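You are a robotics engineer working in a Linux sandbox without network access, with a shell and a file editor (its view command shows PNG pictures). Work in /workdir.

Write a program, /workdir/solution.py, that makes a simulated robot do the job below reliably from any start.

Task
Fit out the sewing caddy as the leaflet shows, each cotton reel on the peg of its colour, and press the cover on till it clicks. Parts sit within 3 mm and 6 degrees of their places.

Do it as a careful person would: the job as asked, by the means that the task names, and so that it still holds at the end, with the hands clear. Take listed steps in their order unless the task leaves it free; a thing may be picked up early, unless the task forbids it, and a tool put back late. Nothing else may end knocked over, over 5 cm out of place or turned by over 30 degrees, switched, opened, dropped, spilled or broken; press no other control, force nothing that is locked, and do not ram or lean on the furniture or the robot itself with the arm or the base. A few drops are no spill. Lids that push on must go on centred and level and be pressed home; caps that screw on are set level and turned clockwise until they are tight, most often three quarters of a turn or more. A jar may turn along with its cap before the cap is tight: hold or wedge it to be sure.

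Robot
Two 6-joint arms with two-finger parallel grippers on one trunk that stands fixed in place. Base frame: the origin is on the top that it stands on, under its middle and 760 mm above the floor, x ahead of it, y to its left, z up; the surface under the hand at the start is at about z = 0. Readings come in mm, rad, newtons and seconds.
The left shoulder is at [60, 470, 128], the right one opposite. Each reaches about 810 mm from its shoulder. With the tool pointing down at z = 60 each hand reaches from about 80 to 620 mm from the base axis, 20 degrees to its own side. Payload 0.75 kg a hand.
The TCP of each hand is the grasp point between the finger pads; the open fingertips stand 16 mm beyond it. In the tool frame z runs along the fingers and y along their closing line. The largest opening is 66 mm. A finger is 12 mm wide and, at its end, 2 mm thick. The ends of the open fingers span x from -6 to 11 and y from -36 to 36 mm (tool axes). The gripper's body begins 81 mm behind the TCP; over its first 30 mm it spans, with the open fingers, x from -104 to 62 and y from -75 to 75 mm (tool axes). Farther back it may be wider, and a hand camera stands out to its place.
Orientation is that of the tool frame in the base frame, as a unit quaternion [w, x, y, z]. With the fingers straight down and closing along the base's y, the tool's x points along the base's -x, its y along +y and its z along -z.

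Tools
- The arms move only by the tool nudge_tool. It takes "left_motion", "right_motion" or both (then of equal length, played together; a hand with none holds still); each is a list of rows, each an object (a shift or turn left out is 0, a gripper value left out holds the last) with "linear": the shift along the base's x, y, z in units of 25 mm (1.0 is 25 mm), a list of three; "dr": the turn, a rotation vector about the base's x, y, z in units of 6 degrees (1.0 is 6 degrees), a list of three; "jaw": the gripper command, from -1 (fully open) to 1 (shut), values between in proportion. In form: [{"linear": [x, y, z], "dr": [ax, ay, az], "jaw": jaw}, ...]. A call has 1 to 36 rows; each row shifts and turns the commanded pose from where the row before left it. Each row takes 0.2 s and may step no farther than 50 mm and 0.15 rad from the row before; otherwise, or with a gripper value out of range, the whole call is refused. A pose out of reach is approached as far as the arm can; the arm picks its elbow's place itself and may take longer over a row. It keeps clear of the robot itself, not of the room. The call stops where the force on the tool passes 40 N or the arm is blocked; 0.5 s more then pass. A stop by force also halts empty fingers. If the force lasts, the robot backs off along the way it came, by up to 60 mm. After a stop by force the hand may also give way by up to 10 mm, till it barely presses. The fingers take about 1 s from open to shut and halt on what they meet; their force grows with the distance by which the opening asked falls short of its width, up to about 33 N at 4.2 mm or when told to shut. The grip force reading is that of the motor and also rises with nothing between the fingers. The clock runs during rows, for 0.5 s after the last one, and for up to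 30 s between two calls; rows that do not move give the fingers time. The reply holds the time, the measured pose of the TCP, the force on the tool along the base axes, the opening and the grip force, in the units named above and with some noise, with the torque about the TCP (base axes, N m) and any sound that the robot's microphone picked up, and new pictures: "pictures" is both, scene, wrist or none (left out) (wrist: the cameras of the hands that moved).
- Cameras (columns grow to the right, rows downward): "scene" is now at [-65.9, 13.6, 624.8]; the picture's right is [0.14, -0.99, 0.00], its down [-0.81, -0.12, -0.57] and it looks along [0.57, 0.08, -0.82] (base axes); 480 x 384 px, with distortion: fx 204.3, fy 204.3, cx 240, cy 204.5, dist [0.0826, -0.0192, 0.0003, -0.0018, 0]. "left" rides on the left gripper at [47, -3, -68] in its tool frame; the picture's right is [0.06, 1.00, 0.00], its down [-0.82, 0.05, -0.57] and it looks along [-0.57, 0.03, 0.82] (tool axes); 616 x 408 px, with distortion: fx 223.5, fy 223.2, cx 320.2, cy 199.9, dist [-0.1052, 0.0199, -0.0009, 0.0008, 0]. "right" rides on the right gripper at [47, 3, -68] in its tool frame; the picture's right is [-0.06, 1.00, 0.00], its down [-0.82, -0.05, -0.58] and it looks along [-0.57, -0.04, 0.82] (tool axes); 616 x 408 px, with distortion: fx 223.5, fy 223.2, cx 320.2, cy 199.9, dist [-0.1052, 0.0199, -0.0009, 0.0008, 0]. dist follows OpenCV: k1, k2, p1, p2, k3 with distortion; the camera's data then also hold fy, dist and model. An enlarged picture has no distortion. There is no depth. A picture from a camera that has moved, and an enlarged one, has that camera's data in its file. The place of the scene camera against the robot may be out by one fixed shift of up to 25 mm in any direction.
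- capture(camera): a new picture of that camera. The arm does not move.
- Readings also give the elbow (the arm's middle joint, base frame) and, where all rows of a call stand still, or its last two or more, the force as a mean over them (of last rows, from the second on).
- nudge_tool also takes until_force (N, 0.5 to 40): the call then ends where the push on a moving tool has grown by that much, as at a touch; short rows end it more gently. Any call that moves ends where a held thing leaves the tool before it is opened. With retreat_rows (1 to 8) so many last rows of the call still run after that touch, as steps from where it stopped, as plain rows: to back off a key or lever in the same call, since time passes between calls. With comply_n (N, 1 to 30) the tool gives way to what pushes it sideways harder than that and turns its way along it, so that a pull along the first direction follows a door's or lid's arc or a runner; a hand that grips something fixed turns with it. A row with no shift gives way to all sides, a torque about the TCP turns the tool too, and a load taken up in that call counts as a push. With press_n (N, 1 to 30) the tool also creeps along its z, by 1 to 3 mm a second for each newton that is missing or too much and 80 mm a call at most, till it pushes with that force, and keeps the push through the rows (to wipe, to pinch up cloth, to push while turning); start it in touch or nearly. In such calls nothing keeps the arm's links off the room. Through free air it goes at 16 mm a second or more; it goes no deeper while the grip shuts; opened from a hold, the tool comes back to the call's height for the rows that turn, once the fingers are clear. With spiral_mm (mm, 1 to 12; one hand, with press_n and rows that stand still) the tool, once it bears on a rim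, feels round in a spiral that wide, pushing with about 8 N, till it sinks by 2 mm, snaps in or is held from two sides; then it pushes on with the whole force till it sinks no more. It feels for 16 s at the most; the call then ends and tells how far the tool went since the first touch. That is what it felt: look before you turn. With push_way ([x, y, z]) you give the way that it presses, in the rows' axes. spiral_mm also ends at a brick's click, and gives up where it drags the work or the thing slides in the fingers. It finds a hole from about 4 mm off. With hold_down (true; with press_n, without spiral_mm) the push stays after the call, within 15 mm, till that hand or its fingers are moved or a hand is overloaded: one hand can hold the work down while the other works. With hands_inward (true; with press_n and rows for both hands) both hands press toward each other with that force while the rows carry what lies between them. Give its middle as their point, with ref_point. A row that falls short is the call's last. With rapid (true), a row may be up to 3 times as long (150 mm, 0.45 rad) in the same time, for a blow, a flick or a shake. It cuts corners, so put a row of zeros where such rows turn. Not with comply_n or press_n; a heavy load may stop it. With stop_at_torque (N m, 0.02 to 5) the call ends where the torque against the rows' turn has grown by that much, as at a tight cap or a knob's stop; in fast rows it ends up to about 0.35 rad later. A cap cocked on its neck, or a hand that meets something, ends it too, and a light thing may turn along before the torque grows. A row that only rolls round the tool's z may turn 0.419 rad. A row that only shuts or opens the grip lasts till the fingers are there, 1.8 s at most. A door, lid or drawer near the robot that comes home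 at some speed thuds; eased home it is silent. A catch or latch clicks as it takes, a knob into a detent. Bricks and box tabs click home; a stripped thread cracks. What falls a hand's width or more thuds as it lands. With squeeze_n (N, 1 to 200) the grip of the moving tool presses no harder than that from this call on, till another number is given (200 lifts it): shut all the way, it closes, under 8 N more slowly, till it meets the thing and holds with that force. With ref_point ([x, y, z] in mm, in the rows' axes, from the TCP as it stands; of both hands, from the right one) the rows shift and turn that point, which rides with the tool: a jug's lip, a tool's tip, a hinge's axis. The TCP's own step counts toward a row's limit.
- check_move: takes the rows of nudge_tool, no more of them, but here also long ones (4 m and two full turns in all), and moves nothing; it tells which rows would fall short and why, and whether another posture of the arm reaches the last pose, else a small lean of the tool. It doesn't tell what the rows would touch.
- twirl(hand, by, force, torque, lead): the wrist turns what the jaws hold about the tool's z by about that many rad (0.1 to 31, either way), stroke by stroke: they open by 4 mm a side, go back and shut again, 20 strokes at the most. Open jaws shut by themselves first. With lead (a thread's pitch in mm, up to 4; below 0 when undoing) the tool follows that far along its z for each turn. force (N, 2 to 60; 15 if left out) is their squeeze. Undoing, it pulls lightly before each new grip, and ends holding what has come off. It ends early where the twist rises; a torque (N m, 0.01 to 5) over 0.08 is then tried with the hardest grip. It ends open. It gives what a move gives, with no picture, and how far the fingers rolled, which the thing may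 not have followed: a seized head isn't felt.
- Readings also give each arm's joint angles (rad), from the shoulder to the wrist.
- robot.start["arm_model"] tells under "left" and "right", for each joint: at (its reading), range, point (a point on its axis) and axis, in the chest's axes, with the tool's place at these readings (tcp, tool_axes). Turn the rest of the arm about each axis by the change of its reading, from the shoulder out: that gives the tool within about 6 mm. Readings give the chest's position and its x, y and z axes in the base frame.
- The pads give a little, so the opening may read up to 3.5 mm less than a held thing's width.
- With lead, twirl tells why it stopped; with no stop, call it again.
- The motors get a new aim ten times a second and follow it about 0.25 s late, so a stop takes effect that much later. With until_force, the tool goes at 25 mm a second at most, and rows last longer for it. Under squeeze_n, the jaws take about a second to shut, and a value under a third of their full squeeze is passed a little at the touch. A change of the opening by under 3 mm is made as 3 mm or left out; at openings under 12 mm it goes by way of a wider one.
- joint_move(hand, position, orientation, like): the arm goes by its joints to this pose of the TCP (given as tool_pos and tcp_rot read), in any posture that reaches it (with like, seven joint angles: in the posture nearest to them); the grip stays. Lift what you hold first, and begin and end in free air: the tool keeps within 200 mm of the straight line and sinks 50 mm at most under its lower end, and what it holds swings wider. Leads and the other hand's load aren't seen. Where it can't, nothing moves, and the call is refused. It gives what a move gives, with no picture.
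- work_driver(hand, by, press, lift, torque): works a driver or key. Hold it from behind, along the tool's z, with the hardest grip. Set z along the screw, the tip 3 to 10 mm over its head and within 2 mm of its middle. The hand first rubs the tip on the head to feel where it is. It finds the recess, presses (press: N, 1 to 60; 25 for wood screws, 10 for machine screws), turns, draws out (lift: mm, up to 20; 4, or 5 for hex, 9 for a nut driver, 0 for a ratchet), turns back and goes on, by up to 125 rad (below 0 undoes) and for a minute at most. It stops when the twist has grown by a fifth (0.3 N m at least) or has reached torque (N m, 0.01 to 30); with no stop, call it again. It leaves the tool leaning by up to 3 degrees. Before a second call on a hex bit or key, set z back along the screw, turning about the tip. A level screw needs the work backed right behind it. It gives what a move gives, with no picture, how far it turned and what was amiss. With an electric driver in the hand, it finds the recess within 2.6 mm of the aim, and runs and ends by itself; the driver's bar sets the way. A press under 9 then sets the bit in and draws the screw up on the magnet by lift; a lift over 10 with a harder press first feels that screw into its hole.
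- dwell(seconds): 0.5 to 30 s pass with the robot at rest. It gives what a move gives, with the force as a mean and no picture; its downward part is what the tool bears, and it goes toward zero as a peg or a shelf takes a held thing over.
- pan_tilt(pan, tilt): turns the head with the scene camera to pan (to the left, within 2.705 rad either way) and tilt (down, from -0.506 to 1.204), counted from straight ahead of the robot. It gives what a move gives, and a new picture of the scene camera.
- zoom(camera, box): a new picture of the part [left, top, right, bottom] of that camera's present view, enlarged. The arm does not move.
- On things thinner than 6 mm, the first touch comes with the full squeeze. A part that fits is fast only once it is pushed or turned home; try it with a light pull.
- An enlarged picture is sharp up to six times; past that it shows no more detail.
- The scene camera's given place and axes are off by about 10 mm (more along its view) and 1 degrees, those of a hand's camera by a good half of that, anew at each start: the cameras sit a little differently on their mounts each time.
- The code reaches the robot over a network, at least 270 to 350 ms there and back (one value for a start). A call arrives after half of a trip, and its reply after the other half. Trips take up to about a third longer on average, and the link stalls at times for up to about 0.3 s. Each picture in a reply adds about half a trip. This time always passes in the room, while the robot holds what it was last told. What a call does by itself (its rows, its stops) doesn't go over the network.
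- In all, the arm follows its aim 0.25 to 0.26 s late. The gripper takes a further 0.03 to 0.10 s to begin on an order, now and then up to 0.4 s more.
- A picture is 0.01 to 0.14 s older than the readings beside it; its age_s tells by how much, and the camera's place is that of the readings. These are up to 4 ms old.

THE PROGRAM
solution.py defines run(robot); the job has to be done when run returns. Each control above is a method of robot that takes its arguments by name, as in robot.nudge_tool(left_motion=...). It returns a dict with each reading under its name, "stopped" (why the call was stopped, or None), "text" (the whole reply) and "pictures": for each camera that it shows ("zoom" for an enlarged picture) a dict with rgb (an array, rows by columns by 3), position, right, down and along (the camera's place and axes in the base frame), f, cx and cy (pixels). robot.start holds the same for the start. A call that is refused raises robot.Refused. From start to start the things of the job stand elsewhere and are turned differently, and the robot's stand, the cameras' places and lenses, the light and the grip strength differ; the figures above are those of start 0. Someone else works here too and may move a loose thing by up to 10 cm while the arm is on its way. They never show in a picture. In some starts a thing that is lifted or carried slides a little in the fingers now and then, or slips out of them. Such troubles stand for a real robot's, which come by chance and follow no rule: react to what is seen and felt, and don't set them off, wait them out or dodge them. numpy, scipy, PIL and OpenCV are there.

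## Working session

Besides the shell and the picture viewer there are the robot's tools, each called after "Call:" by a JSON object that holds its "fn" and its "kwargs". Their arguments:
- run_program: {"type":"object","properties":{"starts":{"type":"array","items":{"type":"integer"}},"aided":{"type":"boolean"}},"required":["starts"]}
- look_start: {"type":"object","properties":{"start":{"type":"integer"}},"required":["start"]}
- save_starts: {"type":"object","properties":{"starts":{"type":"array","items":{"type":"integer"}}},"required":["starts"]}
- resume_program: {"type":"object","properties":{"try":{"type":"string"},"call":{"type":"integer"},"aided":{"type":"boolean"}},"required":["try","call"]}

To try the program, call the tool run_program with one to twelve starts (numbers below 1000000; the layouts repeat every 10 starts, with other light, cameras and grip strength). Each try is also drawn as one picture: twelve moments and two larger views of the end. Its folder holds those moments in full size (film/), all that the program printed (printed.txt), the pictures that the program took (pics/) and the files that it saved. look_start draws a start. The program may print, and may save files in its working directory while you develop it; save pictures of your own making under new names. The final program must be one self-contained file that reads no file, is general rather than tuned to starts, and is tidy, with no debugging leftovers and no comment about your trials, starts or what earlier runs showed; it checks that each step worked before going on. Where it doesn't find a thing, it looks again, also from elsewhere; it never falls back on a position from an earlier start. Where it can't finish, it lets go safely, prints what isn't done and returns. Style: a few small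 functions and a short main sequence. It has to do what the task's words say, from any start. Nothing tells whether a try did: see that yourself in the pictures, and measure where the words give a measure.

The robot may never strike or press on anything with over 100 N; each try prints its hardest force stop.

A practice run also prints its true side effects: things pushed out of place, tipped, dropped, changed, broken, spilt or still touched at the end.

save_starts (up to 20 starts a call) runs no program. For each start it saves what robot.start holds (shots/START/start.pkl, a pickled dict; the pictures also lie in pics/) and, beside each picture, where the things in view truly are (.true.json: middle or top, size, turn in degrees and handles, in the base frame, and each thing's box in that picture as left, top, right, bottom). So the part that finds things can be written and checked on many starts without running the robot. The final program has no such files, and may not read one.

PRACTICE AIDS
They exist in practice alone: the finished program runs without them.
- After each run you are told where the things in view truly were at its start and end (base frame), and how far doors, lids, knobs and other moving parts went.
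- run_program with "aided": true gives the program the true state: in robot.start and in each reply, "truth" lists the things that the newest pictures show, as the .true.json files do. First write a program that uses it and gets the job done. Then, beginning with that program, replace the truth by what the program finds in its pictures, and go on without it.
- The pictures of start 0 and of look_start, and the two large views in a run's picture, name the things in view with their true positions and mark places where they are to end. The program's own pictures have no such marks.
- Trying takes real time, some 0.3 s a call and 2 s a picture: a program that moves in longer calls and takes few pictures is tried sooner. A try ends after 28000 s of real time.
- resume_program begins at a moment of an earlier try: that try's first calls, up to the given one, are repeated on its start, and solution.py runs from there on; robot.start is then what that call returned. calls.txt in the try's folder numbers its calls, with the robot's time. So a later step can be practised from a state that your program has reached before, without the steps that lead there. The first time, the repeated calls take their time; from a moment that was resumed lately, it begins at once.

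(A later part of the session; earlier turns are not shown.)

View /workdir/v/a.png

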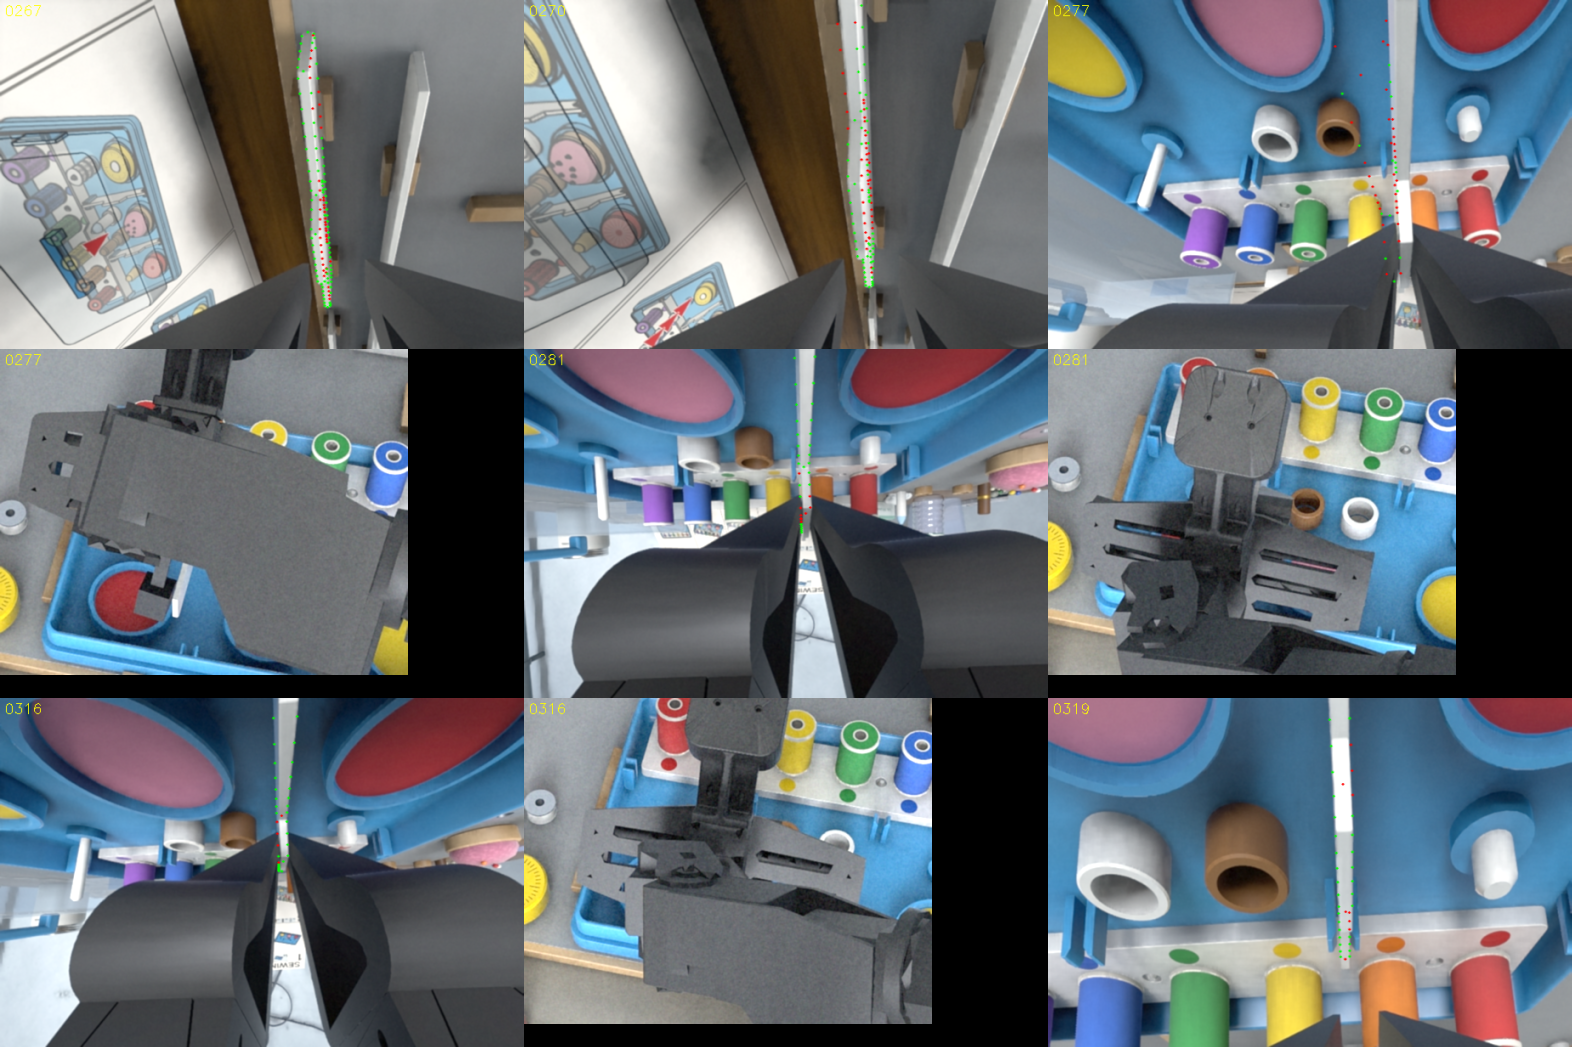

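```bash
cd /workdir; ls; wc -l src/*; cat src/60_bench.py
```

```text
__pycache__
askew0.pkl
ba.py
ba1.py
ba2.py
ba3.py
ba4.py
build.sh
core.py
dev.py
dm.py
ds.py
dt.py
dv.py
e.py
ed.py
fin.py
fz.py
grid.py
hooks.py
keep
kin.py
lg.sh
mont.py
mv.py
old.py
old2.py
ov.py
pics
pv.py
rect.py
runs
sc.py
shots
sm.py
solution.py
src
src_026
src_028
src_030
src_032
src_034
src_036
src_037
src_040
src_041
st.py
start0
stress.py
sv.py
t1.py
t10.py
t11.py
t12.py
t13.py
t14.py
t15.py
t16.py
t17.py
t18.py
t19.py
t2.py
t20.py
t21.py
t22.py
t23.py
t24.py
t25.py
t26.py
t27.py
t28.py
t29.py
t3.py
t30.py
t31.py
t32.py
t33.py
t34.py
t35.py
t36.py
t37.py
t38.py
t39.py
t4.py
t40.py
t41.py
t42.py
t43.py
t44.py
t45.py
t46.py
t47.py
t48.py
t5.py
t50.py
t51.py
t52.py
t53.py
t54.py
t55.py
t56.py
t57.py
t58.py
t59.py
t6.py
t60.py
t61.py
t62.py
t63.py
t64.py
t65.py
t66.py
t67.py
t68.py
t69.py
t7.py
t70.py
t71.py
t72.py
t8.py
t9.py
tools.py
v
vis.py
wrapper.py
   75 src/00_head.py
   98 src/10_shape.py
  161 src/20_things.py
  205 src/30_vision.py
  216 src/35_find.py
  314 src/40_arm.py
   83 src/50_setup.py
  129 src/55_plan.py
  156 src/60_bench.py
  242 src/70_handle.py
   71 src/90_main.py
 1750 total
# ---------------------------------------------------------------- keeping track of the parts

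class Retry(Exception):
    """Something is not as expected; the step is to be begun anew after a look at the bench."""


class Bench:
    """The arms, the head's view, and where the parts are believed to be."""

    def __init__(self, robot):
        self.robot, self.head, self.heights, self.load = robot, None, None, None
        self.arms = [Arm(robot, side) for side in ('left', 'right')]
        self.done, self.loose = {}, []      # poses by step, and kinds and poses of loose parts
        self.failed, self.vacant = [], []   # grips that failed, and places where the part was not

    @property
    def todo(self):
        return [step for step in LEAFLET if step not in self.done]

    def things(self):
        """Shapes and poses of the tray, the holders and all parts but the one being handled."""
        fitted = [(step.kind.shape, T) for step, T in self.done.items()]
        return FIXTURES + fitted + [(kind.shape, T) for kind, T in self.loose]

    def maps(self):
        return relief(self.heights, self.things())

    def follow_tray(self, shot):
        """Corrects the head's pose from its picture, as the tray has some play in its jig."""
        found = fit([shot], TRAY, np.eye(4), spread(1.5, 1.5, .01, .01, .01, .5))
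        if found.share > .5 and found.count > 60:
            self.head.camera = shot.camera = inverse(found.pose) @ shot.camera
        return found.share > .3

    def follow_rack(self, shot):
        """Measures the rack anew, as it has some play on its pins."""
        rack, cov = self.done[RACK_STEP], spread(1, 1, .2, .1, .1, .5)
        shot.blockers = [thing for thing in shot.blockers if thing[1] is not rack]
        found = fit([shot], RACK.shape, RACK_STEP.seat, cov, rack, (4, 3, 2, 2))
        if found.share > .5 and found.count > 50:
            self.done[RACK_STEP] = found.pose

    def seat(self, step):
        """Where a part belongs; reels follow the rack."""
        if step.kind in REELS.values():
            return self.done[RACK_STEP] @ inverse(RACK_STEP.seat) @ step.seat
        return step.seat

    def survey(self, next_part=None):
        """Looks over the whole bench with the arms away; the next part's pose may be known."""
        for arm in self.arms:
            park(arm)
        shot, wanted = mosaic(self.robot, self.head, WORK_AREA), [step.kind for step in self.todo]
        if wanted == [COVER]:
            next_part = find_cover(shot)
        self.loose = [] if next_part is None else [(wanted.pop(0), next_part)]
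        shot.blockers = self.things()[1:]
        if not self.follow_tray(shot) and COVER in wanted:   # else the cover may hide it
            raise Unfinished('the tray has left its place')
        shot.blockers = []
        found, explained = recognise(shot, wanted, self.things() + self.vacant)
        self.loose += found
        self.heights = ground(self.arms, shot, explained)

    def sweep(self, kind):
        """Seeks a part that the head does not see with the hands' cameras, place after place."""
        maps = self.maps()
        for x, y in OUTLOOKS:
            arm = self.arms[y < -100]
            park(self.arms[y >= -100])
            views = np.array([viewpoint((x, y, 0), arm.bearing((x, y, 0)), lean * DEG, 190)
                              for lean in range(-10, 60, 10)])
            travel(arm, views[np.argmax(arm.reach(views) < 560)], maps, opening=WIDEST)
            shot = arm.look(points=around(pose((x, y, 0)), 110, 110, 30))
            for _, T in recognise(shot, [kind], self.things() + self.vacant)[0]:
                return T
        self.vacant = []
        raise Retry(f'the {kind.name} was not found')

    def claim(self, kind):
        """Takes a part of this kind off the list of loose ones and gives its pose."""
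        for k, (other, _) in enumerate(self.loose):
            if other is kind:
                return self.loose.pop(k)[1]
        return self.sweep(kind)


def refine(shots, kind, T, cov):
    """A part's pose from close pictures: sought in a coarse copy of one, then fitted in all."""
    size = min(np.linalg.norm(kind.half) + 15, 75)
    rough = search(shots[0].patch(T[:3, 3], size, 1.8), kind.shape, T, cov, 800, 2)
    best = fit(shots, kind.shape, T, cov, T, (7, 5, 4, 3, 3), close=True)
    steps = np.random.default_rng(0).multivariate_normal(np.zeros(6), cov / 3, 16)
    for start in [rough.pose] + [moved(T, step) for step in steps]:
        found = fit(shots, kind.shape, T, cov, start, (7, 5, 4, 3, 3), close=True)
        if found.count * found.share > 1.1 * best.count * best.share:
            best = found
        if best.share > .55:
            break
    return best


def shifted(shot, shape, T):
    """Whether a shape, whose sides match all along, matches better some way along from pose T."""
    evidence = []
    for shift in range(-100, 101, 5):
        found = fit([shot], shape, T @ pose(shift * Y), spread(4, 4, 2, 1, 1, 2), close=True)
        away = abs((inverse(T) @ found.pose)[1, 3]) > 7
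        evidence.append((found.count * (2 - 1 / max(found.share, .01)) - 8 * away, away))
    return max(evidence)[1]


def match(shot, kind, T, cov, least=.48):
    """The pose of a part that should be near pose T in a close picture; None if it is not there."""
    found = refine([shot], kind, T, cov)
    agreement = shot.agreement(kind.shape, found.pose)
    if kind is COVER and (found.share * agreement < .45 or shifted(shot, kind.shape, found.pose)):
        return None
    return found.pose if found.share > least and agreement > .12 else None


def confirm(bench, arm, kind, T, cov, least=.48):
    return match(arm.look(bench.things(), around(T, *kind.half + 12)), kind, T, cov, least)


def sight(bench, arm, kind, T):
    """The pose of a loose part that was seen at pose T; it may lie higher, on other things."""
    for rise in (0, 12, 24, 36, 48):
        height = max(clearance(kind, T), 0) + rise
        guess, cov = resting(kind, T, bench.head.eye, height), spread(4, 4, 2, 1, 1, 2)
        shot = arm.look(bench.things(), around(guess, *kind.half + (22 if kind.round else 12)))
        if kind.round:
            merit, better = identify(shot, kind, apply(guess, kind.mark[2]), 14, height)
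            guess = better if merit > kind.least else guess
            cov = slack(kind, guess, 2, 2, .5 if guess[2, 2] > .998 else 4)
        found = match(shot, kind, guess, cov)
        if found is not None:
            return found
    bench.vacant.append((kind.shape, T))
    raise Retry(f'the {kind.name} is not where it was')


def in_hand(arm, kind, held, shots):
    """The pose of the held part in the tool's frame, measured anew; it may have slid."""
    tool = arm.tool
    lever = np.cross(np.eye(3), held[:3, 3] - PINCH).T
    J = np.block([[tool[:3, :3], tool[:3, :3] @ lever], [np.zeros((3, 3)), tool[:3, :3]]])
    found = refine(shots, kind, tool @ held, J @ spread(2, .7, 2, 1, 5, 1.5) @ J.T)
    if found.share < .5:
        found = max(found, refine(shots, kind, tool @ held, J @ spread(5, .7, 5, 2, 15, 3) @ J.T),
                    key=lambda other: other.count * other.share)
    if kind.round and found.share < .42:
        raise Retry(f'the {kind.name} lies askew in the fingers')
    return inverse(tool) @ found.pose
```

```bash
cd /workdir; cat src/70_handle.py src/90_main.py
```

```text
# ---------------------------------------------------------------- handling the parts

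def travel(arm, goal, maps, load=np.zeros((0, 3)), **options):
    """Goes to a pose by as small a detour, up and toward the shoulder, as keeps clear of all."""
    def detour(T, size):
        inward = (arm.shoulder - T[:3, 3]) * [1, 1, 0]
        return pose(size * Z + unit(inward) * np.clip(np.linalg.norm(inward) - 380, 0, size)) @ T

    def risk(path):
        return np.maximum(10 - room(body, arm.tools(path), maps[:1]), 0).sum() + .3 * len(path)

    body = np.r_[hand_points(max(arm.opening, options.get('opening', 0))), load]
    paths = [arm.route([detour(arm.tool, size), detour(goal, size), goal], 32)
             for size in (30, 60, 120)]
    if arm.follow(min([arm.route([goal], 32), *paths], key=risk), **options):
        raise Retry('the arm was stopped on its way')


def lift(arm, kind, held):
    """Raises the held part till it passes over everything."""
    T = arm.tool @ held
    arm.go(raised(arm.tool, max(CLEAR - T[2, 3] + kind.depth(T), 0)), pace=16)


def holds(arm, kind):
    return max(kind.width - 7, EMPTY) < arm.opening < kind.width + 3


def check_grip(arm, kind):
    if not holds(arm, kind):
        raise Retry(f'the {kind.name} is not in the fingers')


def approach(bench, kind, T, seat):
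    """Brings a hand near a part and looks at it; gives the plan for the pose seen from there."""
    maps = bench.maps()
    way = plan(bench.arms, kind, T, seat, maps, bench.failed)
    for _ in range(6):
        if not np.isfinite(way.cost):
            break
        arm = way.arm
        park(bench.arms[arm is bench.arms[0]])
        travel(arm, backed_off(way.start @ way.grasp), maps, opening=min(kind.width + 12, WIDEST))
        T = sight(bench, arm, kind, T)
        if arm.refuses(way.start @ way.grasp):
            bench.failed.append(way.start @ way.grasp)
        way = plan([arm], kind, T, seat, maps, bench.failed)
        rest = gap(arm.tool, backed_off(way.start @ way.grasp))
        if np.linalg.norm(rest * [1, 1, 1, 60, 60, 60]) < 25:
            break
    return way


def pick(bench, kind, way):
    """Lowers the hand round the part, with a last look at it, grips it and lifts it."""
    if not np.isfinite(way.cost):
        bench.vacant.append((kind.shape, way.start))
        raise Retry(f'the {kind.name} cannot be gripped')
    arm, goal = way.arm, way.start @ way.grasp
    arm.go(raised(goal, headroom(goal)), raised(goal, 25))
    T = confirm(bench, arm, kind, way.start, slack(kind, way.start, 1.5, 1.5, 1), least=.33)
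    if T is None:
        raise Retry(f'the {kind.name} has been moved')
    goal = pose(T[:3, 3] - way.start[:3, 3]) @ goal
    bench.failed.append(goal)
    if arm.go(raised(goal, 12), goal, pace=12) or not arm.settle(goal, PINCH, 1.2):
        raise Retry(f'the hand does not get round the {kind.name}')
    arm.grip(0)
    if not holds(arm, kind):
        arm.grip(min(kind.width + 12, WIDEST))
        raise Retry(f'the {kind.name} could not be gripped')
    bench.failed.pop()
    bench.load = kind, way
    lift(arm, kind, inverse(way.grasp))
    check_grip(arm, kind)


def look_at_seat(bench, arm, kind, held):
    """Calibrates the arm on the caddy and measures the held part in the same view."""
    check_grip(arm, kind)
    things = bench.things()
    wide = arm.look([*things[1:], (kind.shape, arm.tool @ held)])
    arm.calibrate(wide, TRAY)
    box = around(arm.tool @ held, *kind.half + 8)
    shots = [wide, arm.look(things, box)]
    wide.camera = shots[1].camera
    if kind in REELS.values():
        bench.follow_rack(wide)
    wide.blockers = shots[1].blockers
    if not kind.round:
        shots.append(enlarge(bench.robot, bench.head, box))
        shots[2].blockers = [*wide.blockers, (HAND_BODY, arm.tool), (kind.shape, arm.tool @ held)]
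        if kind is not COVER:
            bench.follow_tray(shots[2])
        shots[2].blockers.pop()
    return in_hand(arm, kind, held, shots)


def misfit(kind, T, seat):
    """By how much a part is off its seat: mm across at either end, mm in height, and degrees."""
    step, ends = gap(seat, T), np.array([Y, -Y]) * kind.span
    across = np.linalg.norm((apply(T, ends) - apply(seat, ends))[:, :2], axis=1).max()
    turn = np.arccos(min(T[:3, 2] @ seat[:3, 2], 1)) if kind.round else np.linalg.norm(step[3:])
    return np.array([across, step[2], turn / DEG])


def carry(bench, kind, way):
    """Takes the held part to above its place."""
    above = raised(way.seat, CLEAR - way.seat[2, 3] + kind.depth(way.seat))
    load = apply(inverse(way.grasp), kind.shape.quads[::3, 0])
    travel(way.arm, above @ way.grasp, bench.maps(), load)


def lower(arm, goal, foot, depth):
    """Lowers a part's foot in short steps while it gets on in line; gives the height left."""
    arm.sink((apply(arm.tool, foot) - apply(goal, foot))[2] - max(depth - 9, -2))
    before = depth + 1.5
    while True:
        miss = apply(arm.tool, foot) - apply(goal, foot)
        if miss[2] > before - 3 or before < 6 or np.linalg.norm(miss[:2]) > 5:
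            return miss[2]
        before = miss[2]
        arm.go(raised(goal, max(before - 10, -4)), pace=8, free=False)


def press_home(arm):
    """Presses ever harder on the cover; tells whether its latches were heard."""
    arm.heard = ''
    for force in (26, 32, 38):
        arm.press(force)
        if 'snap' in arm.heard or 'click' in arm.heard:
            return True
    return False


def aims(arm, kind):
    """Offsets from a seat to aim at: none at first, then along a widening spiral."""
    lead = arm.outward * Y * (kind is LONG)   # it drifts away from the arm going down
    for k in range(8 if kind.round else 16):
        radius = (k > 1) * (.6 + .06 * k)
        shift = lead + radius * np.array([np.cos(2.4 * k), np.sin(2.4 * k), 0])
        yield np.r_[shift, 0, 0, .6 * radius * np.sin(1.7 * k) / max(kind.span, 50)]


def insert(bench, step, way):
    """Steers the held part into its seat, aiming a little differently after each miss."""
    arm, kind, spin = way.arm, step.kind, inverse(bench.seat(step)) @ way.seat
    allowed = (4, max(step.depth - 8, 3), 10) if kind.round else (4, 3 + (kind is COVER), 7)
    held = look_at_seat(bench, arm, kind, inverse(way.grasp))
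    for offset in aims(arm, kind):
        arm.go(raised(bench.seat(step) @ spin, step.depth + 6) @ inverse(held), pace=16)
        held = look_at_seat(bench, arm, kind, held)
        if kind.round and (abs(misfit(kind, way.grasp @ held, np.eye(4))) > (10, 10, 25)).any():
            raise Retry(f'the {kind.name} has slid too far in the fingers')
        seat, foot = bench.seat(step) @ spin, apply(held, -kind.half[2] * Z)
        goal = moved(seat, offset) @ inverse(held)
        arm.settle(raised(goal, step.depth + 3), foot, .6, kind.span)
        if kind is SHORT:   # it is to slide down the wall, out of the long divider's way
            goal = pose(-2.5 * X) @ goal
        if lower(arm, goal, foot, step.depth) < step.depth - 2.5:
            held = look_at_seat(bench, arm, kind, held)
            seated = (misfit(kind, arm.tool @ held, seat) < allowed).all()
            if seated and (kind is not COVER or press_home(arm)):
                return
        arm.go(raised(arm.tool, step.depth + 6 + gap(arm.tool @ held, seat)[2]), pace=8, free=False)
    raise Retry(f'the {kind.name} does not go in')


def rehearse(bench, start, seat):
    """Calibrates the arm in its posture for the cover, which will then hide the caddy."""
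    maps = bench.maps()
    way = plan(bench.arms, COVER, start, seat, maps)
    park(bench.arms[way.arm is bench.arms[0]])
    for height in (60, 15):
        travel(way.arm, raised(way.seat @ way.grasp, height), maps, opening=WIDEST)
        way.arm.calibrate(way.arm.look(bench.things()[1:]), TRAY)


def let_go(bench, arm, kind):
    arm.grip(kind.width + 5)
    bench.load = None
    arm.go(raised(arm.tool, headroom(arm.tool)), pace=16)


def sits(kind, T, seat):
    return T is not None and (abs(misfit(kind, T, seat)) < (4, 4, 6)).all()


def inspect(bench, step, turns):
    """Looks at a part's seat from several sides; gives the part's pose if it is there or nearly."""
    kind, seat, maps, T = step.kind, bench.seat(step), bench.maps(), None
    arm = min(bench.arms, key=lambda arm: np.linalg.norm(arm.shoulder - seat[:3, 3]))
    for turn in turns:
        heading = arm.bearing(seat[:3, 3]) + arm.outward * turn * DEG
        view = viewpoint(seat[:3, 3], heading, 20 * DEG, 75 + kind.half[1] / 3)
        travel(arm, view, maps, opening=WIDEST)
        arm.calibrate(arm.look(bench.things()[1:]), TRAY)
        T = confirm(bench, arm, kind, seat, slack(kind, seat, 1.5, 2, 2), least=.55)
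        if sits(kind, T, seat):
            break
    return T if T is not None and T[2, 3] > seat[2, 3] - 4 else None


def set_down(bench, kind, way):
    """Sets the held part down where the plan says."""
    carry(bench, kind, way)
    way.arm.go(raised(way.seat @ way.grasp, -1), pace=12, free=False)
    let_go(bench, way.arm, kind)


def stopover(bench, kind, T, seat):
    """The cost of going by way of the board's free part, and the best pose for the part there."""
    def cost(stop):
        return sum(plan(bench.arms, kind, *leg, maps).cost for leg in ((T, stop), (stop, seat)))

    maps = bench.maps()
    free = np.uint8(abs(maps[-1] - BOARD_TOP) < 1) * (GRID[..., 0] < 150) * (GRID[..., 1] > 0)
    spot = GRID[np.unravel_index(cv2.distanceTransform(free, cv2.DIST_L2, 3).argmax(), free.shape)]
    ways = [pose()] + [pose(turn=k * np.pi / 4 * Z) @ pose(turn=np.pi / 2 * Y) for k in range(8)]
    stops = [pose((*spot, BOARD_TOP + kind.depth(way))) @ way for way in ways]
    return min(((cost(stop), stop) for stop in stops), key=first)


def stand_clear(bench):
    """Sets down whatever is still held, where it was taken from, and parks the arms."""
    if bench.load:
        kind, way = bench.load
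        with contextlib.suppress(Retry):
            if way.arm.opening < kind.width:   # a wider opening tells of a part that is twisted
                check_grip(way.arm, kind)
            lift(way.arm, kind, inverse(way.grasp))
            set_down(bench, kind, way._replace(seat=way.start))
        if bench.load:
            bench.load = None
            way.arm.grip(way.arm.opening + 8)
    for arm in bench.arms:
        if arm.tool[2, 3] < 200:
            arm.go(raised(arm.tool, headroom(arm.tool)), pace=16, free=False)
        arm.anchor(arm.q)
        park(arm)


# ---------------------------------------------------------------- the job

def fetch(bench, kind, seat):
    """Picks up a part, by way of a stopover if it lies badly; gives the plan for it."""
    start = bench.claim(kind)
    if kind is COVER and start[2, 3] < seat[2, 3] - 8:   # it lies beside the caddy, not on it
        rehearse(bench, start, seat)
    way = approach(bench, kind, start, seat)
    if way.cost > 6 and kind.round:
        cost, stop = stopover(bench, kind, way.start, seat)
        if cost + 2 < way.cost:
            way = approach(bench, kind, way.start, stop)
            pick(bench, kind, way)
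            set_down(bench, kind, way)
            way = approach(bench, kind, way.seat, seat)
    pick(bench, kind, way)
    return way


def fit_part(bench, step):
    """Fits a part, and gives the pose in which it is seen to stay."""
    kind = step.kind
    way = fetch(bench, kind, bench.seat(step))
    carry(bench, kind, way)
    insert(bench, step, way)
    let_go(bench, way.arm, kind)
    if kind is COVER:
        return way.seat
    T = confirm(bench, way.arm, kind, way.seat, slack(kind, way.seat, 1.5, 2, 2))
    if not sits(kind, T, way.seat):
        raise Retry(f'the {kind.name} does not sit right')
    return T


def complete(bench, step):
    """Tries a step of the leaflet until it is done, looking at all anew after each trouble.

    A step that has been done before is looked over, and done again if its part has shifted.
    """
    bench.failed, bench.vacant = [], []
    done_before = bench.done.pop(step, None) is not None
    for attempt in range(8):
        try:
            if attempt or done_before:
                stand_clear(bench)
                turns = () if step.kind is COVER else (-10 * attempt, 60 - 5 * attempt, 20)
                T = inspect(bench, step, turns)
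                if sits(step.kind, T, bench.seat(step)):
                    return T
                bench.survey(T)
            elif step.kind not in dict(bench.loose):
                bench.survey()
            return fit_part(bench, step)
        except Retry as retry:
            trouble = retry
    raise Unfinished(trouble)


def run(robot):
    bench = Bench(robot)
    try:
        bench.head = get_ready(robot, bench.arms)
        bench.survey()
        for step in LEAFLET:
            bench.done[step] = complete(bench, step)
            for touched in SHORT_STEPS * (step.kind is LONG):
                bench.done[touched] = complete(bench, touched)
    except (Unfinished, robot.Refused) as trouble:
        print(f'Stopped: {trouble}. Not fitted:', ', '.join(step.kind.name for step in bench.todo))
    with contextlib.suppress(Unfinished, robot.Refused):
        stand_clear(bench)
```

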